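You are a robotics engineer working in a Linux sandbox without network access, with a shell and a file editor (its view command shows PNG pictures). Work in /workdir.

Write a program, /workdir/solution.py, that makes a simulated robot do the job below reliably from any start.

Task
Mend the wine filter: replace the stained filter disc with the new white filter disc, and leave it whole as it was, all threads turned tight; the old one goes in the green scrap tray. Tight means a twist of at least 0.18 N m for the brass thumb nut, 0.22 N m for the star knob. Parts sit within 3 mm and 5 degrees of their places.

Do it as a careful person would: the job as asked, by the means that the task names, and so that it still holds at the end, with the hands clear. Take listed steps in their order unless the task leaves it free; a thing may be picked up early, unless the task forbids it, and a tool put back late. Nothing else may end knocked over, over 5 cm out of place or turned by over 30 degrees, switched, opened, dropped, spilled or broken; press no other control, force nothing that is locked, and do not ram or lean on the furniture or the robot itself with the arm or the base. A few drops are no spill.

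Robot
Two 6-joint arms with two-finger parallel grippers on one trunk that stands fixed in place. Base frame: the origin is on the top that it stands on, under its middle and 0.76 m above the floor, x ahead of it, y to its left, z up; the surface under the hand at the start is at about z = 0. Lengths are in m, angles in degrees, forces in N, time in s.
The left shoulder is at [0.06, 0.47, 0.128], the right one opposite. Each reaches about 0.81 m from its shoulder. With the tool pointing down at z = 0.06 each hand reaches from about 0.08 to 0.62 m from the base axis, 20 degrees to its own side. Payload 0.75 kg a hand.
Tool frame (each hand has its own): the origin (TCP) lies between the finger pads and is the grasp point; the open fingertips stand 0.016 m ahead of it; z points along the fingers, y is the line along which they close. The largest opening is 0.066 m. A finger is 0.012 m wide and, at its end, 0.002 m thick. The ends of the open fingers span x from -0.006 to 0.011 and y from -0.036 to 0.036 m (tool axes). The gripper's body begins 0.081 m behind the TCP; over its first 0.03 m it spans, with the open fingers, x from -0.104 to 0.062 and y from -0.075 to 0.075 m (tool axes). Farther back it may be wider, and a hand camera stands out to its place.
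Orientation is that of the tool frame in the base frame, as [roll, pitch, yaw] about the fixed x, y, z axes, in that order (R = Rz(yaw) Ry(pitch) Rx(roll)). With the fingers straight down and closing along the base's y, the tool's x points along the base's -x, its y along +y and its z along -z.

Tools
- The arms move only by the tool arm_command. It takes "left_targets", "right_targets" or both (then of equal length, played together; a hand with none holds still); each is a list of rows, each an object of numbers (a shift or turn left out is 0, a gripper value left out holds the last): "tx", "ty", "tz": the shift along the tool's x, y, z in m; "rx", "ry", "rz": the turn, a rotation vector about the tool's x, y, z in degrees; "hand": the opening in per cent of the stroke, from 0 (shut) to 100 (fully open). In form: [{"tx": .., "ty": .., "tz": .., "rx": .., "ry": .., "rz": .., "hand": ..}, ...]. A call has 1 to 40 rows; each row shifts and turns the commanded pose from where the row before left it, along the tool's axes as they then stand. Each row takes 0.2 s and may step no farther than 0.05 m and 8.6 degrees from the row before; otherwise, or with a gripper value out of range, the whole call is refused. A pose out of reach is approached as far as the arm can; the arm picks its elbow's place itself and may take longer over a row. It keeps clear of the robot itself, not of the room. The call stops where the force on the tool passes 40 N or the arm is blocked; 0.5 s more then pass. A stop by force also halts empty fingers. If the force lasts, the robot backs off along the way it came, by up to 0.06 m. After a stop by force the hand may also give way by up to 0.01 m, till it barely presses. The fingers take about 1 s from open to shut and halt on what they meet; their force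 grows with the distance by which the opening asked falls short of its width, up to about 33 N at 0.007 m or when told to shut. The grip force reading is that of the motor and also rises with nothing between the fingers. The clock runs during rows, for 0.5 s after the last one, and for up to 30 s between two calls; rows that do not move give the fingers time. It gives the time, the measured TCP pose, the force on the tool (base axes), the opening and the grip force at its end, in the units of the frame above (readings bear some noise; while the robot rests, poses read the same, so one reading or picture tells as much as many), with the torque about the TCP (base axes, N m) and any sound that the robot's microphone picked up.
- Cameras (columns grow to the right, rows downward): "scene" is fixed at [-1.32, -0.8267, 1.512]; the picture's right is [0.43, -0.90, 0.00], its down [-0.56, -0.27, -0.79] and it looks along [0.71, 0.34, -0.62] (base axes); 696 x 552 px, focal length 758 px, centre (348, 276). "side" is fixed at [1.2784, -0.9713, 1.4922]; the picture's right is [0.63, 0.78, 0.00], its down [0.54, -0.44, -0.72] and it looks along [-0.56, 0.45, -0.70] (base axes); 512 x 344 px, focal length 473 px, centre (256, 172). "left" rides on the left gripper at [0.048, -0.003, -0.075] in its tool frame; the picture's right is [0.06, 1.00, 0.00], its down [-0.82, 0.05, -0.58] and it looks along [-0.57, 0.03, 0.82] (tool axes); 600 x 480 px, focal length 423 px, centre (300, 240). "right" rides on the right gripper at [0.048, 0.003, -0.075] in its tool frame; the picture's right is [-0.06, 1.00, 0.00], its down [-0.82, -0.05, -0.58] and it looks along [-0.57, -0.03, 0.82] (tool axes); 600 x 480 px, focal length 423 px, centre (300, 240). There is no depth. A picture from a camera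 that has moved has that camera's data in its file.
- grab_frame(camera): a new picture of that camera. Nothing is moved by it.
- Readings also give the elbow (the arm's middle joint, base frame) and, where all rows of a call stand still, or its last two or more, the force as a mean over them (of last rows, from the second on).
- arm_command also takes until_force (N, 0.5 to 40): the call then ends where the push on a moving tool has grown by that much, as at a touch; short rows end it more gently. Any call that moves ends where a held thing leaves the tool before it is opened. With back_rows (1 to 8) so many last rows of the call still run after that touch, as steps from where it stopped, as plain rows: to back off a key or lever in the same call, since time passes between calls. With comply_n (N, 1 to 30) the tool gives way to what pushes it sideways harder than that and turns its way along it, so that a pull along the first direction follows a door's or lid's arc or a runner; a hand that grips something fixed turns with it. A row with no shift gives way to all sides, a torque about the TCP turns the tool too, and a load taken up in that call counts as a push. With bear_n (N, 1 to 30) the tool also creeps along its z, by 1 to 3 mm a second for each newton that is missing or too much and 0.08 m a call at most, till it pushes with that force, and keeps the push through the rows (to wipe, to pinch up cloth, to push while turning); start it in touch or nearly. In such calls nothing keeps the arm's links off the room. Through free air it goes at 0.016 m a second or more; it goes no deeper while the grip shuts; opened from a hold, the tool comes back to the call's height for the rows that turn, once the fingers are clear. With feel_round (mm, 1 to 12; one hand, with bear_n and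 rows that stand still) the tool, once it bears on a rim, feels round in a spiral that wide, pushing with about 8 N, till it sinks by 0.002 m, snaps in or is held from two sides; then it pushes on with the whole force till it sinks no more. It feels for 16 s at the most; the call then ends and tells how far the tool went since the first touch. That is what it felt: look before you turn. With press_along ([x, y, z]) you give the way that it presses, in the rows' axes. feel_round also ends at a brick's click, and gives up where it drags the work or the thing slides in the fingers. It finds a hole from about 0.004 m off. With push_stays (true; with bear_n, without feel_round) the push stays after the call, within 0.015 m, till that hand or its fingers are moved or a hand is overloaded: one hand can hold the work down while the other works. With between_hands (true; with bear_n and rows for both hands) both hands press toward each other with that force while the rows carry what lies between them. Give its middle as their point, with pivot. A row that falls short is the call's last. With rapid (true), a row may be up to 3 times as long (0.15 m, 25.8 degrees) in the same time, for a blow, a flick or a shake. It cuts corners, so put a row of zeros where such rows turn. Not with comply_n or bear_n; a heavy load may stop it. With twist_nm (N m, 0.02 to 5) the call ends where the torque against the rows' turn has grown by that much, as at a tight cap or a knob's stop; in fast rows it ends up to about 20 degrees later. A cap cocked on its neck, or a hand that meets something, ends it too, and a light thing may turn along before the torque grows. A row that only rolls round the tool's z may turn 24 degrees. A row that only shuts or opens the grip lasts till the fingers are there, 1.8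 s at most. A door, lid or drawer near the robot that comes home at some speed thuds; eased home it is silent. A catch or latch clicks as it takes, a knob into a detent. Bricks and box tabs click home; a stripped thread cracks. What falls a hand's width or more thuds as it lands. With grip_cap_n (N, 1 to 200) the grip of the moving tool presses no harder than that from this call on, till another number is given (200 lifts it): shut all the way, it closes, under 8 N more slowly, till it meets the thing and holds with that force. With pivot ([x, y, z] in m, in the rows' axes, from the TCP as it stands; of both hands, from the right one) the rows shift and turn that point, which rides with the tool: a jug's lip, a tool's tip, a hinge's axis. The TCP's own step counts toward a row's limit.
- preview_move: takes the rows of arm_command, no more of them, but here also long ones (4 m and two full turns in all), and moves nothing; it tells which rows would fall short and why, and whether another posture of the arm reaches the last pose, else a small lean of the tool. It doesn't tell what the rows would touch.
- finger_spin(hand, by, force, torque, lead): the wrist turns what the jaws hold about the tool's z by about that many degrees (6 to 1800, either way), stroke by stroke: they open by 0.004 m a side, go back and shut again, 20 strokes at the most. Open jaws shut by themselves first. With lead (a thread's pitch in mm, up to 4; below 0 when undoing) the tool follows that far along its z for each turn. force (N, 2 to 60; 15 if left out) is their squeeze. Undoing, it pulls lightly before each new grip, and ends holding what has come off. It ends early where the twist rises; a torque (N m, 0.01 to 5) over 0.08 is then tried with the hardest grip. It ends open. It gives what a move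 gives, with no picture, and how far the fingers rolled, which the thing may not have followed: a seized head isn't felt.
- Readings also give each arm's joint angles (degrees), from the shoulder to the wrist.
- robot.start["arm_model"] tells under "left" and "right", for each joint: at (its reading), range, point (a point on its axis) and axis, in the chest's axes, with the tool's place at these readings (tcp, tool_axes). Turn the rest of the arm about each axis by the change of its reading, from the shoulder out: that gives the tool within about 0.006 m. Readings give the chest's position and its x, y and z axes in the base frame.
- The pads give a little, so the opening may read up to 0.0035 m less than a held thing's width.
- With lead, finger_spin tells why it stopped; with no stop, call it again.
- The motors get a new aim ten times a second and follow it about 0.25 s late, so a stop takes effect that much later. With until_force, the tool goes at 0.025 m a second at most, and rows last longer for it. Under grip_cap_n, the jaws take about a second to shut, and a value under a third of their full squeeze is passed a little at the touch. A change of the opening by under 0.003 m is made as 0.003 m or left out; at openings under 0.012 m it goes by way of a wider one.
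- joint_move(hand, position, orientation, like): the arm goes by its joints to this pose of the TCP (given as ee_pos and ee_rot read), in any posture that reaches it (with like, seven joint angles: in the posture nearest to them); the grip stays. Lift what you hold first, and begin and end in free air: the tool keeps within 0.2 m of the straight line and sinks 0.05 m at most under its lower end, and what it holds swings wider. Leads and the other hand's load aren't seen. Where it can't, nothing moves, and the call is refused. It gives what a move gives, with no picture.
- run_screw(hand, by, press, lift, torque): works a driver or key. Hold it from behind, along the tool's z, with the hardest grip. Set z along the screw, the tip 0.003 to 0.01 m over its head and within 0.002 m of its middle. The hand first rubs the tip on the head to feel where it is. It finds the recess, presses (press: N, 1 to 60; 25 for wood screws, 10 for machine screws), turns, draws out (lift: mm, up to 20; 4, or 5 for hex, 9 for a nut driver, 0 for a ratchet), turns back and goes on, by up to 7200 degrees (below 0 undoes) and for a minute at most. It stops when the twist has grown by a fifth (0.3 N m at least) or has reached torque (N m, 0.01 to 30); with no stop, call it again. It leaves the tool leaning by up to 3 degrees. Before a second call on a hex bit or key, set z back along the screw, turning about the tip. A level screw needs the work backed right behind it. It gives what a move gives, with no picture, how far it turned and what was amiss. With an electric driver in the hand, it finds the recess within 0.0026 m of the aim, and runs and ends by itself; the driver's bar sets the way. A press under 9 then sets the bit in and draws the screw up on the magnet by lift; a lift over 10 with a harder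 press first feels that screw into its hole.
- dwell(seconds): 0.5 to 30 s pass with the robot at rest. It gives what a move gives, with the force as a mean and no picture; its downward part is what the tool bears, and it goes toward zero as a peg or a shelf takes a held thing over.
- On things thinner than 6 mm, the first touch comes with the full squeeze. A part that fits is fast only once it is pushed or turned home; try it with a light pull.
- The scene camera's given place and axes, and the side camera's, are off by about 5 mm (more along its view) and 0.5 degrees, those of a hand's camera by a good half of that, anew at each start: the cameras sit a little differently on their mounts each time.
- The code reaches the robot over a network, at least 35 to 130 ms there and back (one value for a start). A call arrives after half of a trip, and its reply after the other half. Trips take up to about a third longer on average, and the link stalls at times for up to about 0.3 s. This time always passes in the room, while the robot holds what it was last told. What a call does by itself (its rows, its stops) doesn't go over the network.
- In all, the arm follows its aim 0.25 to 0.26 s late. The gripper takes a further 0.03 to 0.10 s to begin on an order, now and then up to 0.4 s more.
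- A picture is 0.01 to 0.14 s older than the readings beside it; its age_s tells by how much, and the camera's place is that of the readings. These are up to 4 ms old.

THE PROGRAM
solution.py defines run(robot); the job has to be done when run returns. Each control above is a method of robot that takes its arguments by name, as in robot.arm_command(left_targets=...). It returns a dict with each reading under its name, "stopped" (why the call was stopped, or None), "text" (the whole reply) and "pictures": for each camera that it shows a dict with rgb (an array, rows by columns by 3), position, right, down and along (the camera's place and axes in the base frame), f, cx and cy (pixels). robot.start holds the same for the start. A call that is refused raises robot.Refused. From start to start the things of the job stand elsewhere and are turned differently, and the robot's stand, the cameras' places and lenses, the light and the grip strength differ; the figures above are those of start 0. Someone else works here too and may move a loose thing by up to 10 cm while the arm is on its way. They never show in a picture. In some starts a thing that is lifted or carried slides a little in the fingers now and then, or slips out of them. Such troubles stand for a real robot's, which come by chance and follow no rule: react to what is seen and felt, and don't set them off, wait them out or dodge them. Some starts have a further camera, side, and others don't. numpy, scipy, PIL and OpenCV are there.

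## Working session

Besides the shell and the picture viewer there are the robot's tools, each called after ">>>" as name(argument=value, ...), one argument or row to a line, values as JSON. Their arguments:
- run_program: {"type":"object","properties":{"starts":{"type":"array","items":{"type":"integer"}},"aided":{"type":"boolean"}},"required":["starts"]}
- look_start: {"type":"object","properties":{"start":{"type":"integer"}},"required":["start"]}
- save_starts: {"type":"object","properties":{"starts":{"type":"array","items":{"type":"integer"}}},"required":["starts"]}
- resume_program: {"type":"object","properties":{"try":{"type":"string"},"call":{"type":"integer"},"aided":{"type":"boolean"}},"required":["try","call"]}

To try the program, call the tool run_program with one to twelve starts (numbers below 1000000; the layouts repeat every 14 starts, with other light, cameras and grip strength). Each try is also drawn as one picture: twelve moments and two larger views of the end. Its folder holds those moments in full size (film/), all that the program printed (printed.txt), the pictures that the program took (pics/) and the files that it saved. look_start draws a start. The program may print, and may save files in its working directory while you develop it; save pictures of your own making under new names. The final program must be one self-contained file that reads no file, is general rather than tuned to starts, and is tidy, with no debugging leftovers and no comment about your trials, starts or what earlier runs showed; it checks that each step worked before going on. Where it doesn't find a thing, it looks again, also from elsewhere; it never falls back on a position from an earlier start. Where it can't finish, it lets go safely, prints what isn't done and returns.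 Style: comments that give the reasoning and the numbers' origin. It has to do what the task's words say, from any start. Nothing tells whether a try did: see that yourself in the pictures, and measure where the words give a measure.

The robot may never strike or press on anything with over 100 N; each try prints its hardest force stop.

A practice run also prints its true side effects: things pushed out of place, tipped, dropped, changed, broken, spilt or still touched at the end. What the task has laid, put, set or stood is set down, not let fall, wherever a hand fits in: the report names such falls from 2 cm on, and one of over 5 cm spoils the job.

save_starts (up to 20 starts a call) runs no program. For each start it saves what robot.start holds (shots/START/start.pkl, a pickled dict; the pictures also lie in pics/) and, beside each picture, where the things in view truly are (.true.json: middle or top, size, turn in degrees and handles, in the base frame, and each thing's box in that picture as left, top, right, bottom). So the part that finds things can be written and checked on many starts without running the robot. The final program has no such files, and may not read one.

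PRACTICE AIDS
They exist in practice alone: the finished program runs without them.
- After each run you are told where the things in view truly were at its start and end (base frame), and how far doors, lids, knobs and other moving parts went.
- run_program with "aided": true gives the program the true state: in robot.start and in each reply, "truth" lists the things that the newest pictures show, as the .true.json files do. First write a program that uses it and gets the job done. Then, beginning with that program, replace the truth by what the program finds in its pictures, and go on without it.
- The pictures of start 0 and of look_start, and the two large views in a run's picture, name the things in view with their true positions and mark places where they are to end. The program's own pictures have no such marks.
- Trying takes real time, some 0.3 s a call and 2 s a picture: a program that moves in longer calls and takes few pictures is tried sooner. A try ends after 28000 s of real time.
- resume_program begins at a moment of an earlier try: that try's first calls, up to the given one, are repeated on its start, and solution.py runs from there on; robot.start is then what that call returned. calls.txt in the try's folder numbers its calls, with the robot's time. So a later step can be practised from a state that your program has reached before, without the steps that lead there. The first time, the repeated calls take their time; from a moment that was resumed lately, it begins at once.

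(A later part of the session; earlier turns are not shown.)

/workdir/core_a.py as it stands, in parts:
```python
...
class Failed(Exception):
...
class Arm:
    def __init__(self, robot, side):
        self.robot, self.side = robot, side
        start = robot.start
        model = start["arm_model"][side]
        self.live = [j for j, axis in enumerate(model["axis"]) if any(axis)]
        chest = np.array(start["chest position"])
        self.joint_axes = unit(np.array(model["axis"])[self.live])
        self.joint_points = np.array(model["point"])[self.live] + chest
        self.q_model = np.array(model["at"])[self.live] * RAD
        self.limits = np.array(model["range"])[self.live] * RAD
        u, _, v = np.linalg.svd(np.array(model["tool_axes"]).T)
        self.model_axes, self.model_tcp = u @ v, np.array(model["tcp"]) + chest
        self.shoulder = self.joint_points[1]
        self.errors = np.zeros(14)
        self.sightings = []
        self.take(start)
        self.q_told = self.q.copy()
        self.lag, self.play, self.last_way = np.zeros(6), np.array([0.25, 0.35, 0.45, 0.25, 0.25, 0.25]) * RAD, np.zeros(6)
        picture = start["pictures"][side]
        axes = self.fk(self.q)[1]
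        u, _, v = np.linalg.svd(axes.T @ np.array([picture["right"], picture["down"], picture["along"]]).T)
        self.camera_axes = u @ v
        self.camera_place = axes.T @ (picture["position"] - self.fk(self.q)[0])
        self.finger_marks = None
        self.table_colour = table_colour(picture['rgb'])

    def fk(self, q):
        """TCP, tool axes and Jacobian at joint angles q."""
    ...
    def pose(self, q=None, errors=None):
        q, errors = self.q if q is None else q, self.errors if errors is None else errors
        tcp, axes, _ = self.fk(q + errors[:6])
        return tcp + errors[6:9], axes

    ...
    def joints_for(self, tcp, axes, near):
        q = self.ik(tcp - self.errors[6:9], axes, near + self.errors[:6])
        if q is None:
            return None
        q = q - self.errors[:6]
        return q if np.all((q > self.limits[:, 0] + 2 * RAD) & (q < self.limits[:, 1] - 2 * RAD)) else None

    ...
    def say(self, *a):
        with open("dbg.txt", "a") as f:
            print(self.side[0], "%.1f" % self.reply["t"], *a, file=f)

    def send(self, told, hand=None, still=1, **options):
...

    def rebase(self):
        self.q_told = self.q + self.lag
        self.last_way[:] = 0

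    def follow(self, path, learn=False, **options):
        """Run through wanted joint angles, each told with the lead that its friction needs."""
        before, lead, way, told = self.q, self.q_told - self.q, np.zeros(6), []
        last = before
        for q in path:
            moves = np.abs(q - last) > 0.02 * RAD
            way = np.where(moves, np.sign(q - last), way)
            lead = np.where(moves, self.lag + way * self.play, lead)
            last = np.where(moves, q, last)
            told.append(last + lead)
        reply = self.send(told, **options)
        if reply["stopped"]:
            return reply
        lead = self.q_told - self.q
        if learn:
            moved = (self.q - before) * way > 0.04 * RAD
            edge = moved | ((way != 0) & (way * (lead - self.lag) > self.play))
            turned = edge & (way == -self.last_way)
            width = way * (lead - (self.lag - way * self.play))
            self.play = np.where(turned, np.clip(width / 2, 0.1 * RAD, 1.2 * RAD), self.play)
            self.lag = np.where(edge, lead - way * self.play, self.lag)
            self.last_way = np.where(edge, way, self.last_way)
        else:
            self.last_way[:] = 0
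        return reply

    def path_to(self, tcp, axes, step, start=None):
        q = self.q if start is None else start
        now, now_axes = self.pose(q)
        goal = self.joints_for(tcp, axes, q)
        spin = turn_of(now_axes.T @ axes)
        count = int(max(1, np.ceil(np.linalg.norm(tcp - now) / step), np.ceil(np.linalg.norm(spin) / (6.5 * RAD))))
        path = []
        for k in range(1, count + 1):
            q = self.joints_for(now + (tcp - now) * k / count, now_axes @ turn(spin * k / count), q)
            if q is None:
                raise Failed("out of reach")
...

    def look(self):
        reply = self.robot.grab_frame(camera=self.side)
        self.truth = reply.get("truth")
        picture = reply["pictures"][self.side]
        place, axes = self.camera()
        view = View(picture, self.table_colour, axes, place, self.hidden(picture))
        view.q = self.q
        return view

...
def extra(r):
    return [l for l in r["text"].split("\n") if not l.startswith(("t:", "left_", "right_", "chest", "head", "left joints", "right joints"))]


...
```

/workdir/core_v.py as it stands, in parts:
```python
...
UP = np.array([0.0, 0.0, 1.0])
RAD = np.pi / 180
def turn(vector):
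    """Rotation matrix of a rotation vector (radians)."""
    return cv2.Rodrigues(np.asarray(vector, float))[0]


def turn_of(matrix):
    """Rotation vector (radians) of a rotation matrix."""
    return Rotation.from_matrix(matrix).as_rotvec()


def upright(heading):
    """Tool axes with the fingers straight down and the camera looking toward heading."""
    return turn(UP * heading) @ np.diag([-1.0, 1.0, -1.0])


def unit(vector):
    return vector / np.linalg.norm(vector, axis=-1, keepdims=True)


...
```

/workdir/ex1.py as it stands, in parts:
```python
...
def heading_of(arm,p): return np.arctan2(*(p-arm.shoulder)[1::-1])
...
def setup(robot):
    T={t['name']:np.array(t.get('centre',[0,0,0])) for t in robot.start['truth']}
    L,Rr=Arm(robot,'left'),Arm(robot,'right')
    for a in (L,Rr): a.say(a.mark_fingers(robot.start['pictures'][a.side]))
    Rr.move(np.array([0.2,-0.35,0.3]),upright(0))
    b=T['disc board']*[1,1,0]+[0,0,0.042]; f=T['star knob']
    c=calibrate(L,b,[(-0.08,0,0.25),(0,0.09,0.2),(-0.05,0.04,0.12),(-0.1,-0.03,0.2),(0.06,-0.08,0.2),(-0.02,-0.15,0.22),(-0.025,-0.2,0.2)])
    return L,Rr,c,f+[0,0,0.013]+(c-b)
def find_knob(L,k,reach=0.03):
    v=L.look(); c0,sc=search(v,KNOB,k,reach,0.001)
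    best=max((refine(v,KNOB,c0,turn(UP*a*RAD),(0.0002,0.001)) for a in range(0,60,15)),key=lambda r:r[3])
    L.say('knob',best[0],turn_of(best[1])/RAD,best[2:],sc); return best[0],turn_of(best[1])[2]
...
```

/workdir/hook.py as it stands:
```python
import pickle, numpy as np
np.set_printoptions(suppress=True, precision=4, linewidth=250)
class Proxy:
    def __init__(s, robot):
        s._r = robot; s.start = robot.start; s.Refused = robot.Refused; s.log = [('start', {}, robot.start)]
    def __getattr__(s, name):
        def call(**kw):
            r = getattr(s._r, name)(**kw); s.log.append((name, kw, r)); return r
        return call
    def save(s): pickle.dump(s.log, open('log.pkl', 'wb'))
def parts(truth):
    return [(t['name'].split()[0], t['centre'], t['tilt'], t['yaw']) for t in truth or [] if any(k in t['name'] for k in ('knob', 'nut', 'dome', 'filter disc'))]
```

>>> run_program(
  starts=[1],
  aided=true,
)

```text
start 1: the program ran to its end; ended at 134 s after 130 calls; force stops 0; side effects: none; picture: runs/010_start1/film.png
truly, at the start (base frame, m): white filter disc middle [0.245, -0.007, 0.048], turned -90.0 degrees; white filter disc middle [0.27, 0.208, 0.028], turned -90.0 degrees; filter dome middle [0.245, -0.007, 0.078], turned -90.0 degrees; brass thumb nut middle [0.245, -0.007, 0.097], turned -90.0 degrees; star knob middle [0.245, -0.007, 0.14], turned -90.0 degrees; stained filter disc middle [0.245, -0.007, 0.076], turned -90.0 degrees; green scrap tray top [0.314, -0.229, 0.004], turned -102.0 degrees; wine filter base middle [0.245, -0.007, 0.067], turned -90.0 degrees; disc board middle [0.27, 0.208, 0.015], turned -90.0 degrees; scrap tray middle [0.314, -0.229, 0.014], turned -102.0 degrees; glass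 middle [0.603, 0.15, 0.045], turned -170.0 degrees; water carafe middle [0.61, 0.278, 0.105], turned 180.0 degrees
truly, at the end (base frame, m): white filter disc middle [0.245, -0.007, 0.048], turned -90.0 degrees; white filter disc middle [0.27, 0.208, 0.028], turned -90.0 degrees; filter dome middle [0.245, -0.007, 0.078], turned -90.0 degrees; brass thumb nut middle [0.245, -0.007, 0.097], turned -90.0 degrees; star knob middle [0.245, -0.007, 0.14], turned -90.0 degrees; stained filter disc middle [0.245, -0.007, 0.076], turned -90.0 degrees; green scrap tray top [0.314, -0.229, 0.004], turned -102.0 degrees; wine filter base middle [0.245, -0.007, 0.067], turned -90.0 degrees; disc board middle [0.27, 0.208, 0.015], turned -90.0 degrees; scrap tray middle [0.314, -0.229, 0.014], turned -102.0 degrees; wine filter leaflet middle [0.54, -0.415, 0.133], turned -89.0 degrees; glass middle [0.603, 0.15, 0.045], turned -170.0 degrees
```

```bash
cd /workdir && cat runs/010_start1/dbg.txt | tr -s ' '
```

```text
r 3.0 move [ 200. -350. 300.] miss [-4.5 -1. -0.8] [ 0.4 -0.1 -0.1] F [1.9, 4.7, 3.9]
l 4.9 move [245. -7. 225.] miss [-0.3 -0.4 1.4] [ 0. -0.6 0.2] F [-6.6, 17.7, -8.7]
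l 18.5 0.003 1 rad [2.1 2. 2.4 2.7 1.7 1.9 1.3 1.8 2.4 1.8 1.5 1.8 2.4] tan [-1. -1.2 -1.2 -1. -1. -1.1 -0.9 -0.8 -0.6 -1. -0.8 -0.7 -0.7] z [-7.2 -8.8 -8.5 -8.5 -7.9 -8.2 -8.4 -7.6 -7.5 -8.2 -7.9 -8.4 -6.9]
l 31.9 0.003 1 rad [2. 1.5 2.3 2.7 2.6 2.3 2.3 2. 1.7 2.3 2.2 2.7 2. ] tan [-0.8 -0.7 -0.8 -0.7 -0.5 -0.5 -0.6 -0.3 -0.2 -0.4 -0.4 -0.1 -0.3] z [-6.8 -8.4 -9.6 -9.3 -8.5 -8.6 -7.9 -8.5 -8.2 -7.9 -8.3 -8.5 -8.3]
l 45.6 0.003 1 rad [2.8 2.9 3.2 3. 2.6 2.5 2.2 2.8 1.7 2. 2.4 2.2 1.9] tan [-0.2 -0.2 -0.2 -0.2 -0.3 -0.2 -0.2 -0. -0.2 0.2 0.1 -0. -0.1] z [-7.2 -9.5 -9.3 -9.3 -7.7 -8.5 -8.2 -8.7 -8.6 -7.1 -7.6 -8.6 -8. ]
l 53.4 0.006 1 rad [1.9 2.6 2.2 2.4 2.4 2.2 1.8] tan [-0.2 -0.2 0.1 0. 0.3 0. 0.2] z [-8.2 -9.3 -8.1 -7.8 -8.2 -9.2 -8.8]
l 61.3 0.006 1 rad [1.7 1.7 1.3 1.8 2.4 1.2 1.5] tan [-0.1 -0.1 -0.2 -0.1 0. 0.1 0.1] z [-4.7 -7.8 -7.6 -8.1 -7.8 -7.8 -8.2]
l 69.1 0.006 1 rad [3. 1.6 1.8 2.3 3. 2.9 2.8] tan [-0.1 -0.2 0. 0.1 0.1 0.2 0.1] z [-6.9 -8.7 -7.6 -7.9 -8.2 -7.9 -8.2]
l 74.1 0.012 1 rad [3.2 3.1 3.1 2.4] tan [ 0. -0.2 0.1 0.3] z [-5.7 -8.4 -8.6 -8.5]
l 79.1 0.012 1 rad [2.2 3.1 2.8 1.9] tan [-0. 0.1 -0. 0.2] z [-7. -7.8 -8.1 -8.3]
l 84.0 0.012 1 rad [2.5 2.8 2.5 2.3] tan [-0.1 0.1 0.1 0.1] z [-5.6 -7.7 -7.7 -7.8]
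l 91.4 0.012 4 rad [2.7 2.9 2.9 2.2] tan [-0.3 0.2 0.2 0.1] z [-4.6 -8.4 -7.9 -8.5]
l 98.8 0.012 4 rad [2.3 3.1 2.1 1.8] tan [0.2 0.3 0.4 0.2] z [-5.4 -9. -8.3 -7.6]
l 106.1 0.012 4 rad [2.2 2.4 2.6 2. ] tan [0. 0.1 0.2 0.4] z [-4.9 -7.9 -7. -9.1]
l 119.7 rep 0.006 rad [2.2 2. 2.2 2.2 1.8 1.7 1.9 1.9] tan [ 0.1 -0. 0. 0.1 0.2 -0.1 0.1 0.2] z [-1. -3.3 -5.7 -2.8 -3.5 -5.1 -6.3 -7.3]
l 133.5 rep 0.012 rad [1.8 1.2 1.5 2.6 2.4 1.6 2.1 2.5] tan [-0.1 0.2 0.1 0.1 0.2 0. 0.2 0. ] z [-3.5 -7. -5. -8. -7.3 -7.7 -7.8 -8.5]
```

```bash
cd /workdir
python3 - <<'E'
import re
s=open('core_a.py').read()
a=s.index("    def rebase(self):"); b=s.index("    def look(self):")
new='''    def rebase(self):
        self.q_told = self.q.copy()

    def follow(self, path, gain=0.6, **options):
        """Run through wanted joint angles, each told with the lead that its friction needs."""
        last, lead, way, told = self.q, self.q_told - self.q, np.zeros(6, int), []
        for q in path:
            moves = np.abs(q - last) > 0.02 * RAD
            way = np.where(moves, np.sign(q - last), way).astype(int)
            lead = np.where(moves, np.where(way > 0, *self.leads), lead)
            last = np.where(moves, q, last)
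            told.append(last + lead)
        reply = self.send(told, **options)
        if not reply["stopped"]:
            short = np.clip(last - self.q, -RAD, RAD) * gain
            self.leads += [short * (way > 0), short * (way < 0)]
            overlap = np.maximum(self.leads[1] - self.leads[0] + 0.15 * RAD, 0)
            self.leads += [overlap * (way < 0), -overlap * (way > 0)]
        return reply

    def path_to(self, tcp, axes, step, start=None):
        q = self.q if start is None else start
        now, now_axes = self.pose(q)
        spin = turn_of(now_axes.T @ axes)
        count = int(max(1, np.ceil(np.linalg.norm(tcp - now) / step), np.ceil(np.linalg.norm(spin) / (6.5 * RAD))))
        path = []
        for k in range(1, count + 1):
            q = self.joints_for(now + (tcp - now) * k / count, now_axes @ turn(spin * k / count), q)
            if q is None:
                raise Failed("out of reach")
            path.append(q)
        return path

    def move(self, tcp, axes, step=0.025, **options):
        reply = self.follow(self.path_to(tcp, axes, step), **options)
        self.say("move", (tcp * 1000).round(1), "miss", ((self.pose()[0] - tcp) * 1000).round(1), (turn_of(self.pose()[1] @ axes.T) / RAD).round(1))
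        return reply

    def nudge(self, tcp, axes, **options):
        now, now_axes = self.pose()
        jacobian = self.fk(self.q + self.errors[:6])[2]
        step = np.linalg.solve(jacobian, np.r_[tcp - now, turn_of(axes @ now_axes.T)])
        step[3:] *= np.abs(step[3:]) > np.array([0.4, 0.2, 1.0]) * RAD
        step[:3] += np.linalg.solve(jacobian[:3, :3], tcp - now - jacobian[:3] @ step)
        count = int(np.ceil(np.abs(step).max() / (4 * RAD)))
        reply = self.follow([self.q + step * (k + 1) / count for k in range(count)], **options)
        self.say("  nudge", (tcp * 1000).round(1), ((self.pose()[0] - tcp) * 1000).round(1), (turn_of(self.pose()[1] @ axes.T) / RAD).round(1), (self.leads / RAD).round(1).tolist())
        return reply

    def slide(self, tcp, axes, step=0.004, give=0.007, within=0.001):
        """Straight up or down to tcp in short steps, each aimed anew. False where something is in the way."""
        way = np.sign(tcp[2] - self.pose()[0][2])
        short, free = 0, None
        while True:
            now = self.pose()[0]
            left = way * (tcp[2] - now[2])
            if left < within:
                return True
            if short < 0.002:
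                free = self.leads.copy()
            asked = min(step, left)
            reply = self.nudge(np.r_[tcp[:2], now[2] + way * asked], axes)
            short = max(0, short + 0.6 * (asked - way * (self.pose()[0][2] - now[2])))
            if short > give or reply["stopped"]:
                self.leads = free
                self.say("  blocked at", (self.pose()[0] * 1000).round(1))
                return False

    def relax(self):
        self.send([self.q + self.leads.mean(axis=0)])

    def grip(self, hand, still=0, **options):
        reply = self.send([], hand=hand, still=1 + still, **options)
        self.say("grip", hand, self.opening, reply[self.side + "_finger_force"], (self.pose()[0] * 1000).round(1), extra(reply))
        return reply

    def roll(self, angle, rate=20, **options):
        count = int(np.ceil(abs(angle) / (rate * RAD)))
        reply = self.send([self.q_told + np.r_[0, 0, 0, 0, 0, angle * (k + 1) / count] for k in range(count)], **options)
        self.say("roll", round(angle / RAD), "q6", (self.q[5] / RAD).round(1), "lead", ((self.q_told - self.q)[5] / RAD).round(1), (self.pose()[0] * 1000).round(1), "T", reply[self.side + "_ft_torque"], self.opening, extra(reply))
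        return reply

'''
s=s[:a]+new+s[b:]
s=s.replace("self.lag, self.play, self.last_way = np.zeros(6), np.array([0.25, 0.35, 0.45, 0.25, 0.25, 0.25]) * RAD, np.zeros(6)","self.leads = np.array([[0.3, 0.3, 0.4, 0.25, 0.25, 0.25], [-0.3, -1.0, -0.3, -0.25, -0.25, -0.25]]) * RAD")
open('core_a.py','w').write(s)
E
cat > ex2.py <<'E'
from ex1 import *
def mark(L,tag):
    L.look(); L.say('#',tag,len(L.robot.log)-1,parts(L.truth))
def run0(robot):
    L,Rr,c,k=setup(robot)
    L.move(k+[0,0,0.05],upright(0)); k,ph=find_knob(L,k)
    h0=heading_of(L,k); h=ph+np.round((h0-ph)/(60*RAD))*60*RAD
    A=upright(h)
    L.move(k+[0,0,0.04],A); L.roll(150*RAD-np.round((L.q[5])/(60*RAD))*60*RAD-30*RAD); A=upright(h+turn_of(L.pose()[1]@A.T)[2])
    L.slide(k+[0,0,0.025],A); k,ph=find_knob(L,k)
    L.slide(k+[0,0,0.004],A); mark(L,'at knob')
    L.grip(0); mark(L,'gripped')
    pickle.dump((L.errors,c,k,h),open('cal.pkl','wb'))
    for i in range(5):
        for j in range(3):
            L.roll(-80*RAD,12); mark(L,'turned')
        if i<4:
            L.grip(85); L.roll(240*RAD); L.grip(0)
    L.slide(k+[0,0,0.04],L.pose()[1]); mark(L,'lifted')
def run(robot):
    robot=Proxy(robot)
    try: run0(robot)
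    finally: robot.save()
E
```

```text
(no output)
```

>>> run_program(
  starts=[1],
  aided=true,
)

```text
start 1: the program ran to its end; ended at 107 s after 80 calls; force stops 0; side effects: none; picture: runs/011_start1/film.png
truly, at the start (base frame, m): white filter disc middle [0.245, -0.007, 0.048], turned -90.0 degrees; white filter disc middle [0.27, 0.208, 0.028], turned -90.0 degrees; filter dome middle [0.245, -0.007, 0.078], turned -90.0 degrees; brass thumb nut middle [0.245, -0.007, 0.097], turned -90.0 degrees; star knob middle [0.245, -0.007, 0.14], turned -90.0 degrees; stained filter disc middle [0.245, -0.007, 0.076], turned -90.0 degrees; green scrap tray top [0.314, -0.229, 0.004], turned -102.0 degrees; wine filter base middle [0.245, -0.007, 0.067], turned -90.0 degrees; disc board middle [0.27, 0.208, 0.015], turned -90.0 degrees; scrap tray middle [0.314, -0.229, 0.014], turned -102.0 degrees; glass middle [0.603, 0.15, 0.045], turned -170.0 degrees; water carafe middle [0.61, 0.278, 0.105], turned 180.0 degrees
truly, at the end (base frame, m): white filter disc middle [0.263, -0.054, 0.048], turned -85.0 degrees; white filter disc middle [0.27, 0.208, 0.028], turned -90.0 degrees; filter dome middle [0.263, -0.054, 0.078], turned -85.0 degrees; brass thumb nut middle [0.263, -0.054, 0.097], turned -85.0 degrees; star knob middle [0.263, -0.054, 0.139], turned -123.0 degrees; stained filter disc middle [0.263, -0.054, 0.076], turned -85.0 degrees; green scrap tray top [0.318, -0.247, 0.004], turned -96.0 degrees; wine filter base middle [0.263, -0.054, 0.067], turned -85.0 degrees; disc board middle [0.27, 0.208, 0.015], turned -90.0 degrees; scrap tray middle [0.318, -0.247, 0.014], turned -96.0 degrees; wine filter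 leaflet middle [0.54, -0.415, 0.133], turned -89.0 degrees
```

```bash
cd /workdir && tail -n +17 runs/011_start1/dbg.txt | tr -s ' ' | cut -c1-260
```

```text
l 23.6 cal 0.9951993 0.8871794871794871 173 [0.2748 0.2032 0.0411] [-2.3339 -0.4102 0.0262 6.6254 0.516 5.7094]
l 27.5 move [249.8 -11.8 202.1] miss [ 0.3 0.1 -0.4] [0.2 0.1 0.1]
l 27.5 knob [ 0.251 -0.0121 0.1522] [-0.0001 0.0002 29.9493] (np.float64(0.5344827586206896), np.int64(31)) 0.9322836
l 31.2 move [251. -12.1 192.2] miss [ 2.1 -3. -2.1] [-0.2 -0.6 0.1]
l 33.4 roll 120 q6 92.4 lead 0.2 [252.9 -13.6 188.7] T [-0.09, -0.05, -0.09] 0.0659 []
l 34.3 nudge [251. -12.1 184.7] [-0.1 -0.9 -3.9] [0.3 0.1 0.1] [[0.2, 0.2, 0.5, 0.4, 0.0, 0.3], [-0.3, -1.0, -0.1, 0.1, -0.1, -0.5]]
l 35.3 nudge [251. -12.1 177.2] [-0.6 -0.1 -1.2] [0.3 0.1 0.2] [[0.2, 0.2, 0.6, 0.4, 0.0, 0.3], [-0.4, -1.2, -0.1, 0.1, -0.3, -0.5]]
l 35.3 knob [ 0.2506 -0.0123 0.1522] [-0.0001 -0.0002 30.5282] (np.float64(0.5689655172413793), np.int64(33)) 0.90500987
l 36.3 nudge [250.6 -12.3 172. ] [-0.3 0.1 -0.9] [-0.1 0.1 0.1] [[0.2, 0.2, 0.4, 0.4, 0.0, 0.3], [-0.4, -1.1, -0.1, 0.1, -0.2, -0.5]]
l 37.3 nudge [250.6 -12.3 167.1] [-0. -0.6 1.5] [-0.2 -0. 0.2] [[0.2, 0.2, 0.6, 0.4, 0.0, 0.3], [-0.4, -1.1, -0.1, 0.1, -0.2, -0.5]]
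l 38.2 nudge [250.6 -12.3 164.6] [ 0.2 -0.7 -0.3] [-0.2 -0. 0.2] [[0.2, 0.2, 0.5, 0.4, 0.1, 0.3], [-0.4, -1.1, -0.1, 0.1, -0.0, -0.5]]
l 39.2 nudge [250.6 -12.3 160.3] [-0.1 0.5 -1.3] [-0.1 0.1 0.2] [[0.2, 0.2, 0.2, 0.4, 0.4, 0.3], [-0.4, -1.0, -0.1, 0.1, 0.2, -0.5]]
l 40.1 nudge [250.6 -12.3 156.2] [0.6 0.6 0.2] [-0.1 0.2 0.4] [[0.2, 0.2, 0.1, 0.4, 0.4, 0.3], [-0.4, -1.0, -0.1, 0.1, 0.3, -0.5]]
l 40.1 # at knob 28 [('white', [0.245, -0.007, 0.048], 0, -90.0), ('white', [0.27, 0.208, 0.028], 0, -90.0), ('filter', [0.245, -0.007, 0.078], 0, -90.0), ('brass', [0.245, -0.007, 0.097], 0, -90.0), ('star', [0.245, -0.007, 0.14], 0, -90.0), ('stained', [0.24
l 41.8 grip 0 0.0394 33.0 [252.1 -11.9 154.3] []
l 41.8 # gripped 30 [('white', [0.245, -0.007, 0.048], 0, -90.0), ('white', [0.27, 0.208, 0.028], 0, -90.0), ('filter', [0.245, -0.007, 0.078], 0, -90.0), ('brass', [0.245, -0.007, 0.097], 0, -90.0), ('star', [0.245, -0.007, 0.14], 0, -90.0), ('stained', [0.24
l 44.1 roll -80 q6 13.7 lead -1.1 [251.6 -12.5 154.1] T [0.08, 0.18, 0.43] 0.0389 []
l 44.1 # turned 32 [('white', [0.244, -0.006, 0.048], 0, -92.0), ('white', [0.27, 0.208, 0.028], 0, -90.0), ('filter', [0.244, -0.006, 0.078], 0, -92.0), ('brass', [0.244, -0.006, 0.097], 0, -92.0), ('star', [0.244, -0.006, 0.139], 0, -129.0), ('stained', [0.2
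l 46.3 roll -80 q6 -65.5 lead -1.8 [251.1 -10.6 153.4] T [-0.13, 0.05, 0.77] 0.0394 []
l 46.3 # turned 34 [('white', [0.244, -0.006, 0.048], 0, -92.0), ('white', [0.27, 0.208, 0.028], 0, -90.0), ('filter', [0.244, -0.006, 0.078], 0, -92.0), ('brass', [0.244, -0.006, 0.097], 0, -92.0), ('star', [0.244, -0.006, 0.139], 0, -130.0), ('stained', [0.2
l 49.2 REBASE stopped in row 8 (left hand): the held thing left the tool; the commanded pose is now the measured one ['stopped in row 8 (left hand): the held thing left the tool; the commanded pose is now the measured one']
l 49.2 roll -80 q6 -146.8 lead 0.0 [276.7 -12.8 159.8] T [0.26, 0.27, 0.04] 0.0 ['stopped in row 8 (left hand): the held thing left the tool; the commanded pose is now the measured one']
l 49.2 # turned 36 [('white', [0.246, -0.002, 0.049], 1, -89.0), ('white', [0.27, 0.208, 0.028], 0, -90.0), ('filter', [0.246, -0.002, 0.079], 1, -89.0), ('brass', [0.246, -0.001, 0.099], 1, -89.0), ('star', [0.246, 0.0, 0.141], 1, -127.0), ('stained', [0.246,
l 50.8 grip 85 0.0564 0.1 [270.6 -10.9 160. ] []
l 54.1 roll 240 q6 92.3 lead 0.8 [250.1 -13. 164. ] T [-0.14, -0.09, -0.31] 0.054 []
l 55.4 grip 0 0.0 25.8 [266.7 -11.6 163. ] []
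l 57.6 roll -80 q6 13.8 lead -0.7 [267.3 -13.3 162. ] T [0.09, 0.0, 0.13] 0.0 []
l 57.6 # turned 41 [('white', [0.263, -0.054, 0.048], 0, -84.0), ('white', [0.27, 0.208, 0.028], 0, -90.0), ('filter', [0.263, -0.054, 0.078], 0, -84.0), ('brass', [0.263, -0.054, 0.097], 0, -84.0), ('star', [0.263, -0.054, 0.139], 0, -122.0), ('stained', [0.2
l 59.8 roll -80 q6 -66.7 lead -0.1 [266.8 -12.4 161.6] T [-0.13, 0.0, 0.1] 0.0 []
l 59.8 # turned 43 [('white', [0.263, -0.054, 0.048], 0, -84.0), ('white', [0.27, 0.208, 0.028], 0, -90.0), ('filter', [0.263, -0.054, 0.078], 0, -84.0), ('brass', [0.263, -0.054, 0.097], 0, -84.0), ('star', [0.263, -0.054, 0.139], 0, -122.0), ('stained', [0.2
l 62.0 roll -80 q6 -146.6 lead -0.3 [266.8 -12.5 161.2] T [0.11, -0.01, 0.11] 0.0 []
l 62.0 # turned 45 [('white', [0.263, -0.054, 0.048], 0, -84.0), ('white', [0.27, 0.208, 0.028], 0, -90.0), ('filter', [0.263, -0.054, 0.078], 0, -84.0), ('brass', [0.263, -0.054, 0.097], 0, -84.0), ('star', [0.263, -0.054, 0.139], 0, -122.0), ('stained', [0.2
l 63.6 grip 85 0.0551 0.1 [269.7 -8.1 161.7] []
l 66.8 roll 240 q6 92.7 lead 0.5 [243.9 -15.8 163.9] T [0.06, -0.05, -0.29] 0.054 []
l 68.1 grip 0 0.0 21.7 [268.9 -12. 163.3] []
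l 70.3 roll -80 q6 13.4 lead -0.2 [268.1 -11.1 162. ] T [-0.12, -0.05, 0.11] 0.0 []
l 70.3 # turned 50 [('white', [0.263, -0.054, 0.048], 0, -84.0), ('white', [0.27, 0.208, 0.028], 0, -90.0), ('filter', [0.263, -0.054, 0.078], 0, -84.0), ('brass', [0.263, -0.054, 0.097], 0, -84.0), ('star', [0.263, -0.054, 0.139], 0, -122.0), ('stained', [0.2
l 72.5 roll -80 q6 -66.6 lead -0.3 [267.9 -11.3 161.7] T [-0.12, -0.01, 0.08] 0.0 []
l 72.5 # turned 52 [('white', [0.263, -0.054, 0.048], 0, -84.0), ('white', [0.27, 0.208, 0.028], 0, -90.0), ('filter', [0.263, -0.054, 0.078], 0, -84.0), ('brass', [0.263, -0.054, 0.097], 0, -84.0), ('star', [0.263, -0.054, 0.139], 0, -122.0), ('stained', [0.2
l 74.8 roll -80 q6 -146.4 lead -0.4 [268.7 -12.3 161.4] T [-0.17, 0.02, 0.1] 0.0 []
l 74.8 # turned 54 [('white', [0.263, -0.054, 0.048], 0, -84.0), ('white', [0.27, 0.208, 0.028], 0, -90.0), ('filter', [0.263, -0.054, 0.078], 0, -84.0), ('brass', [0.263, -0.054, 0.097], 0, -84.0), ('star', [0.263, -0.054, 0.139], 0, -122.0), ('stained', [0.2
l 76.4 grip 85 0.0545 0.1 [271. -7.8 161.6] []
l 79.5 roll 240 q6 92.3 lead 0.9 [245.6 -15.1 163.9] T [0.05, -0.11, -0.24] 0.0537 []
l 80.9 grip 0 0.0 25.9 [268.7 -11.8 163.8] []
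l 83.0 roll -80 q6 13.5 lead -0.4 [269.2 -12.5 162.2] T [0.1, 0.08, 0.12] 0.0 []
l 83.0 # turned 59 [('white', [0.263, -0.054, 0.048], 0, -85.0), ('white', [0.27, 0.208, 0.028], 0, -90.0), ('filter', [0.263, -0.054, 0.078], 0, -85.0), ('brass', [0.263, -0.054, 0.097], 0, -85.0), ('star', [0.263, -0.054, 0.139], 0, -123.0), ('stained', [0.2
l 85.2 roll -80 q6 -66.7 lead -0.1 [269.2 -12.7 161.7] T [0.12, 0.01, 0.1] 0.0 []
l 85.2 # turned 61 [('white', [0.263, -0.054, 0.048], 0, -85.0), ('white', [0.27, 0.208, 0.028], 0, -90.0), ('filter', [0.263, -0.054, 0.078], 0, -85.0), ('brass', [0.263, -0.054, 0.097], 0, -85.0), ('star', [0.263, -0.054, 0.139], 0, -123.0), ('stained', [0.2
l 87.5 roll -80 q6 -146.4 lead -0.4 [268.1 -11.1 161.1] T [0.07, 0.04, 0.16] 0.0 []
l 87.5 # turned 63 [('white', [0.263, -0.054, 0.048], 0, -85.0), ('white', [0.27, 0.208, 0.028], 0, -90.0), ('filter', [0.263, -0.054, 0.078], 0, -85.0), ('brass', [0.263, -0.054, 0.097], 0, -85.0), ('star', [0.263, -0.054, 0.139], 0, -123.0), ('stained', [0.2
l 89.1 grip 85 0.0554 0.1 [271.5 -7. 161.4] []
l 92.3 roll 240 q6 92.5 lead 0.7 [241.9 -16.1 162.9] T [0.43, 0.06, -0.22] 0.0545 []
l 93.7 grip 0 0.0 25.4 [269.2 -11.3 162.1] []
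l 95.8 roll -80 q6 13.4 lead -0.2 [269.4 -11.9 161.9] T [-0.11, -0.02, 0.1] 0.0 []
l 95.8 # turned 68 [('white', [0.263, -0.054, 0.048], 0, -85.0), ('white', [0.27, 0.208, 0.028], 0, -90.0), ('filter', [0.263, -0.054, 0.078], 0, -85.0), ('brass', [0.263, -0.054, 0.097], 0, -85.0), ('star', [0.263, -0.054, 0.139], 0, -123.0), ('stained', [0.2
l 98.0 roll -80 q6 -66.9 lead 0.1 [269.1 -11.8 161.6] T [-0.1, -0.04, 0.09] 0.0 []
l 98.0 # turned 70 [('white', [0.263, -0.054, 0.048], 0, -85.0), ('white', [0.27, 0.208, 0.028], 0, -90.0), ('filter', [0.263, -0.054, 0.078], 0, -85.0), ('brass', [0.263, -0.054, 0.097], 0, -85.0), ('star', [0.263, -0.054, 0.139], 0, -123.0), ('stained', [0.2
l 100.2 roll -80 q6 -146.5 lead -0.4 [269.5 -11.7 161.6] T [-0.11, 0.04, 0.09] 0.0 []
l 100.2 # turned 72 [('white', [0.263, -0.054, 0.048], 0, -85.0), ('white', [0.27, 0.208, 0.028], 0, -90.0), ('filter', [0.263, -0.054, 0.078], 0, -85.0), ('brass', [0.263, -0.054, 0.097], 0, -85.0), ('star', [0.263, -0.054, 0.139], 0, -123.0), ('stained', [0.
l 101.3 nudge [250.6 -12.3 165.6] [-5.8 0.4 2.2] [ 0.8 0.2 -0.7] [[-0.2, 0.2, 0.6, 0.4, 0.4, 0.3], [-0.4, -1.1, -0.1, 0.1, -0.3, -0.5]]
l 102.2 nudge [250.6 -12.3 171.8] [-5.2 -1.4 0.6] [ 0.2 -0. -0.7] [[-0.2, 0.2, 0.6, 0.4, 0.4, 0.3], [-0.7, -1.1, -0.0, 0.1, -0.3, -0.5]]
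l 103.2 nudge [250.6 -12.3 176.4] [-5. 4.9 0.3] [ 1.7 0.6 -0.3] [[-0.2, 0.3, 0.6, 0.4, -0.2, 0.3], [-0.9, -1.1, -0.0, 0.1, -0.3, -0.5]]
l 104.1 nudge [250.6 -12.3 180.7] [-2.4 3. 0.3] [ 1.1 0.4 -0.1] [[-0.2, 0.2, 0.6, 0.4, -0.2, 0.3], [-1.0, -1.1, 0.1, 0.1, -0.9, -0.5]]
l 105.0 nudge [250.6 -12.3 185. ] [-0.9 1.5 -1.2] [0.6 0.2 0.1] [[-0.2, 0.1, 0.6, 0.4, -0.2, 0.3], [-1.0, -1.1, 0.1, 0.1, -1.2, -0.5]]
l 106.0 nudge [250.6 -12.3 187.8] [-0.4 -0. -0.4] [-0.1 -0.1 0. ] [[-0.2, 0.1, 0.6, 0.4, -0.2, 0.3], [-1.1, -1.1, -0.0, 0.1, -1.2, -0.5]]
l 106.9 nudge [250.6 -12.3 191.4] [-1.1 3.8 1.5] [0.8 0.3 0.1] [[-0.2, 0.3, 0.6, 0.4, -0.8, 0.3], [-1.0, -1.1, -0.1, 0.1, -1.2, -0.5]]
l 106.9 # lifted 80 [('white', [0.263, -0.054, 0.048], 0, -85.0), ('white', [0.27, 0.208, 0.028], 0, -90.0), ('filter', [0.263, -0.054, 0.078], 0, -85.0), ('brass', [0.263, -0.054, 0.097], 0, -85.0), ('star', [0.263, -0.054, 0.139], 0, -123.0), ('stained', [0.
```

```bash
cd /workdir
cat >> hook.py <<'E'
_last={}
def changed(truth):
    out=[]
    for t in truth or []:
        if not any(k in t['name'] for k in ('knob','nut','dome','filter disc','base','scrap tray')) or 'centre' not in t: continue
        n=t['name'].replace('filter ','').replace('brass thumb ','').replace('star ','').replace('wine ','').replace(' disc','')
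        v=(tuple(round(x*1000) for x in t['centre']),t.get('tilt'),t.get('yaw'))
        if v not in _last.setdefault(n,[]):
            _last[n]=(_last[n]+[v])[-(2 if n=='white' else 1):]; out.append('%s %s t%s y%s'%(n,*v))
    return '; '.join(out)
E
sed -i 's/, (self.leads \/ RAD).round(1).tolist())/)/' core_a.py
cat > ex2.py <<'E'
from ex1 import *
def mark(L,tag):
    L.look(); L.say('#',tag,len(L.robot.log)-1,changed(L.truth))
def run0(robot):
    L,Rr,c,k=setup(robot)
    L.move(k+[0,0,0.05],upright(0)); k,ph=find_knob(L,k)
    h0=heading_of(L,k); h=ph+np.round((h0-ph)/(60*RAD))*60*RAD
    A=upright(h)
    L.move(k+[0,0,0.04],A); L.roll(-np.round((L.q[5]+120*RAD)/(60*RAD))*60*RAD); A=upright(h+turn_of(L.pose()[1]@A.T)[2])
    L.slide(k+[0,0,0.025],A); k,ph=find_knob(L,k)
    L.slide(k+[0,0,0.004],A); mark(L,'at knob')
    L.grip(0); mark(L,'gripped')
    pickle.dump((L.errors,c,k,h),open('cal.pkl','wb'))
    for i in range(5):
        for j in range(2):
            r=L.roll(120*RAD,12); mark(L,'turned')
            if r['stopped']: return
        if i<4:
            L.grip(100); L.roll(-240*RAD); L.grip(0)
    L.slide(k+[0,0,0.04],L.pose()[1]); mark(L,'lifted')
def run(robot):
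    robot=Proxy(robot)
    try: run0(robot)
    finally: robot.save()
E
```

```text
(no output)
```

>>> run_program(
  starts=[1],
  aided=true,
)

```text
start 1: the program ran to its end; ended at 96 s after 66 calls; force stops 0; side effects: filter knob is still touched; picture: runs/012_start1/film.png
truly, at the start (base frame, m): white filter disc middle [0.245, -0.007, 0.048], turned -90.0 degrees; white filter disc middle [0.27, 0.208, 0.028], turned -90.0 degrees; filter dome middle [0.245, -0.007, 0.078], turned -90.0 degrees; brass thumb nut middle [0.245, -0.007, 0.097], turned -90.0 degrees; star knob middle [0.245, -0.007, 0.14], turned -90.0 degrees; stained filter disc middle [0.245, -0.007, 0.076], turned -90.0 degrees; green scrap tray top [0.314, -0.229, 0.004], turned -102.0 degrees; wine filter base middle [0.245, -0.007, 0.067], turned -90.0 degrees; disc board middle [0.27, 0.208, 0.015], turned -90.0 degrees; scrap tray middle [0.314, -0.229, 0.014], turned -102.0 degrees; glass middle [0.603, 0.15, 0.045], turned -170.0 degrees; water carafe middle [0.61, 0.278, 0.105], turned 180.0 degrees
truly, at the end (base frame, m): white filter disc middle [0.246, -0.006, 0.048], turned -89.0 degrees; white filter disc middle [0.27, 0.208, 0.028], turned -90.0 degrees; filter dome middle [0.246, -0.006, 0.078], turned -89.0 degrees; brass thumb nut middle [0.246, -0.006, 0.097], turned -89.0 degrees; star knob middle [0.246, -0.006, 0.144], turned 25.0 degrees; stained filter disc middle [0.246, -0.006, 0.076], turned -89.0 degrees; green scrap tray top [0.314, -0.229, 0.004], turned -102.0 degrees; wine filter base middle [0.246, -0.006, 0.067], turned -89.0 degrees; disc board middle [0.27, 0.208, 0.015], turned -90.0 degrees; scrap tray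 middle [0.314, -0.229, 0.014], turned -102.0 degrees; wine filter leaflet middle [0.54, -0.415, 0.133], turned -89.0 degrees; glass middle [0.603, 0.15, 0.045], turned -170.0 degrees
```

```bash
cd /workdir && tail -n +27 runs/012_start1/dbg.txt | tr -s ' ' | cut -c1-200
```

```text
l 37.5 nudge [251.8 -12.6 165.9] [ 0.6 -0.8 -1.2] [ 0.1 -0.2 -0. ]
l 38.4 nudge [251.8 -12.6 160.7] [ 0.1 -0.1 -2.3] [ 0.2 -0.2 0. ]
l 39.3 nudge [251.8 -12.6 156.2] [ 0.1 -0. -1.4] [ 0.2 -0.2 0. ]
l 39.3 # at knob 28 white (245, -7, 48) t0 y-90.0; white (270, 208, 28) t0 y-90.0; dome (245, -7, 78) t0 y-90.0; nut (245, -7, 97) t0 y-90.0; knob (245, -7, 140) t0 y-90.0; stained (245, -7, 76) t0 y-
l 40.5 grip 0 0.0394 33.2 [251.8 -12.5 154.8] []
l 40.5 # gripped 30 
l 43.4 roll 120 q6 -27.8 lead 0.7 [251.3 -12. 155.2] T [0.03, 0.06, -0.15] 0.0394 []
l 43.4 # turned 32 knob (245, -7, 140) t0 y29.0
l 46.2 roll 120 q6 92.4 lead 0.5 [251. -12.5 155.7] T [0.18, -0.04, -0.14] 0.0394 []
l 46.2 # turned 34 knob (245, -7, 140) t0 y149.0
l 47.4 grip 100 0.0659 0.1 [250.8 -11.4 156. ] []
l 50.5 roll -240 q6 -146.8 lead -0.4 [250.8 -12.5 156.1] T [-0.13, 0.03, 0.07] 0.0659 []
l 52.2 grip 0 0.0394 33.0 [250.8 -11.9 154.5] []
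l 54.9 roll 120 q6 -27.7 lead 0.6 [252.4 -11.8 155. ] T [0.24, 0.3, -0.13] 0.0394 []
l 54.9 # turned 39 white (246, -6, 48) t0 y-89.0; dome (246, -6, 78) t0 y-89.0; nut (246, -6, 97) t0 y-89.0; knob (246, -6, 141) t0 y-91.0; stained (246, -6, 76) t0 y-89.0; base (246, -6, 67) t0 y-89.
l 57.7 roll 120 q6 92.6 lead 0.3 [252.8 -10.8 155.3] T [0.24, 0.01, -0.13] 0.0394 []
l 57.7 # turned 41 knob (246, -6, 141) t0 y29.0
l 58.9 grip 100 0.0656 0.0 [251.8 -10.6 155.7] []
l 62.1 roll -240 q6 -146.6 lead -0.5 [251. -11.7 157.3] T [0.05, 0.02, 0.14] 0.0656 []
l 63.7 grip 0 0.0394 32.8 [251.1 -10.7 157.3] []
l 66.5 roll 120 q6 -27.6 lead 0.5 [252.2 -12.6 157.7] T [0.0, 0.16, -0.11] 0.0394 []
l 66.5 # turned 46 knob (246, -6, 142) t0 y148.0
l 69.3 roll 120 q6 92.3 lead 0.5 [253.6 -10.6 158.2] T [0.36, -0.09, -0.09] 0.0394 []
l 69.3 # turned 48 knob (246, -6, 142) t0 y-92.0
l 70.5 grip 100 0.0659 0.0 [252.1 -11.2 158. ] []
l 73.8 roll -240 q6 -146.7 lead -0.4 [251.3 -11.4 158.7] T [0.08, 0.03, 0.11] 0.0659 []
l 75.4 grip 0 0.0394 32.8 [251.3 -10.6 158.7] []
l 78.2 roll 120 q6 -27.8 lead 0.7 [252. -12.2 159.2] T [0.23, -0.11, -0.12] 0.0394 []
l 78.2 # turned 53 knob (246, -6, 142) t0 y27.0
l 81.0 roll 120 q6 92.4 lead 0.5 [253.3 -10.7 159.5] T [0.43, -0.03, -0.12] 0.0394 []
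l 81.0 # turned 55 knob (246, -6, 143) t0 y147.0
l 82.2 grip 100 0.0659 0.1 [251.8 -11.1 159.3] []
l 85.3 roll -240 q6 -146.7 lead -0.5 [250.9 -11.6 160.1] T [0.07, 0.07, 0.14] 0.0659 []
l 87.0 grip 0 0.0394 32.7 [251.8 -10.8 160.1] []
l 89.7 roll 120 q6 -27.7 lead 0.6 [252.1 -12.1 160.2] T [0.07, -0.25, -0.15] 0.0394 []
l 89.7 # turned 60 knob (246, -6, 143) t0 y-95.0
l 92.5 roll 120 q6 92.4 lead 0.5 [252.9 -10.8 160.5] T [0.36, -0.08, -0.15] 0.0394 []
l 92.5 # turned 62 knob (246, -6, 144) t0 y25.0
l 93.6 nudge [251.8 -12.6 164.5] [ 1.2 1.6 -3.9] [0.4 0.2 0.2]
l 94.5 nudge [251.8 -12.6 164.7] [ 1.1 1.5 -4. ] [0.6 0.3 0.3]
l 95.5 nudge [251.8 -12.6 164.7] [ 1.1 1.5 -4. ] [0.6 0.3 0.3]
l 95.5 blocked at [252.9 -11.1 160.7]
l 95.5 # lifted 66 
```

```bash
cd /workdir && ls runs/012_start1/film | head -20; python3 - <<'E'
from PIL import Image
import glob
f=sorted(glob.glob('runs/012_start1/film/*'))
print(Image.open(f[-1]).size)
E
```

```text
00_0s.png
01_5s.png
02_19s.png
03_27s.png
04_38s.png
05_43s.png
06_58s.png
07_64s.png
08_75s.png
09_81s.png
10_93s.png
11_96s.png
(640, 400)
```

View /workdir/runs/012_start1/film.png

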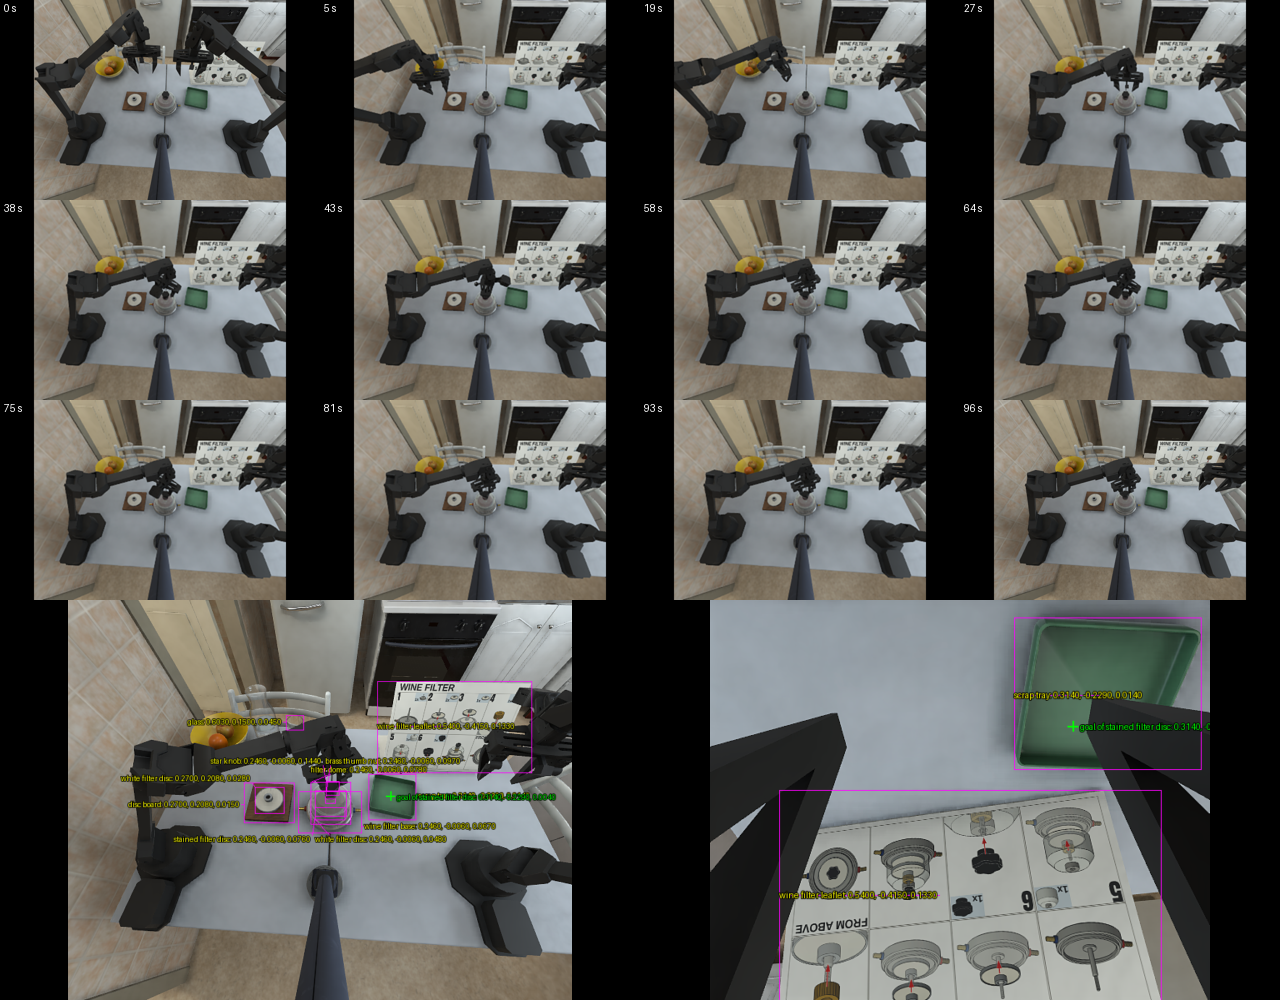

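```bash
cd /workdir
cat > ex2.py <<'E'
from ex1 import *
def mark(L,tag):
    v=L.look(); L.say('#',tag,len(L.robot.log)-1,changed(L.truth)); L.robot.views.append((tag,L.side,len(L.robot.log)-1,L.q.copy(),L.errors.copy(),L.opening)); return v
def axes_at(L,p,q6,phase=None):
    h=heading_of(L,p)
    if phase is not None: h=phase+np.round((h+q6-phase)/(60*RAD))*60*RAD
    else: h+=q6
    return upright(h)
def go(L,p,A,step=0.025):
    # roll to the wanted q6 on the way
    q=L.q; now,na=L.pose(); hp=np.arctan2(-A[1,0],-A[0,0]); 
    q6=(hp-heading_of(L,p)+np.pi)%(2*np.pi)-np.pi
    if abs(q6-q[5])>100*RAD: L.roll(q6-q[5])
    L.move(p,A,step)
def unscrew(L):
    for i in range(12):
        r=L.roll(300*RAD,15); mark(L,'turned')
        if r['stopped']: raise Failed('stop')
        told=L.q_told; p,A=L.pose()
        if i>1:
            if L.slide(p+UP*0.012,upright(np.arctan2(-A[1,0],-A[0,0])),give=0.005): return
            L.send([told])
        L.grip(100); L.roll(-300*RAD); L.grip(0)
    raise Failed('not off')
def head(L): 
    A=L.pose()[1]; return upright(np.arctan2(-A[1,0],-A[0,0]))
def take(L,top,A,tag):
    go(L,top+UP*0.055,A); mark(L,'hover '+tag); L.slide(top+UP*0.03,A); mark(L,'near '+tag); L.slide(top+UP*0.004,A); L.grip(0); mark(L,'grip '+tag)
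def park(L,spot,height,tag):
    A=axes_at(L,spot,0); z=L.pose()[0][2]
    go(L,np.r_[spot[:2],z],A); mark(L,'held '+tag); L.move(spot+UP*(height+0.025),A)
    ok=L.slide(spot+UP*(height-0.01),A,give=0.004); L.relax(); L.grip(100); mark(L,'parked '+tag)
    top=L.pose()[0]-UP*0.004
    L.move(L.pose()[0]+UP*0.05,A); mark(L,'parked above '+tag); L.move(np.r_[spot[:2],0.21],A); return top
def run0(robot):
    robot.views=[]
    L,Rr,c,k=setup(robot)
    L.move(k+[0,0,0.05],upright(0)); k,ph=find_knob(L,k)
    take(L,k,axes_at(L,k,-140*RAD,ph),'knob')
    unscrew(L); f=k*[1,1,0]; z0=k[2]-0.153
    L.move(L.pose()[0]+UP*0.01,head(L))
    P={}
    P['knob']=park(L,f+[0.175,0.23,z0],0.031,'knob')
    A=axes_at(L,f,0); take(L,f+UP*(0.126+z0),A,'dome')
    L.slide(f+UP*0.15,A); L.move(f+UP*0.19,A,0.01); back=unit((L.shoulder-f)*[1,1,0]); mark(L,'dome up')
    L.move(f+UP*0.245+back*0.02,A,0.015); mark(L,'dome clear')
    P['dome']=park(L,f+[0.175,0.11,z0],0.1,'dome')
    A=axes_at(L,f,-150*RAD); go(L,f+UP*0.21,A); take(L,f+UP*(0.105+z0+0.001),A,'nut')
    unscrew(L); L.slide(f+UP*0.165,head(L),step=0.008); mark(L,'nut off')
    P['nut']=park(L,f+[0.175,0.30,z0],0.02,'nut')
    pickle.dump((L.errors,L.q_told,L.leads,c,f,z0,P),open('cal.pkl','wb'))
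    A=axes_at(L,f,0); go(L,f+UP*0.2,A); take(L,f+UP*(0.09+z0),A,'stained')
    L.slide(f+UP*0.13,A); L.slide(f+UP*0.178,A,step=0.008); mark(L,'stained off')
def run(robot):
    robot=Proxy(robot)
    try: run0(robot)
    finally: robot.save(); pickle.dump(robot.views,open('views.pkl','wb'))
E
```

```text
(no output)
```

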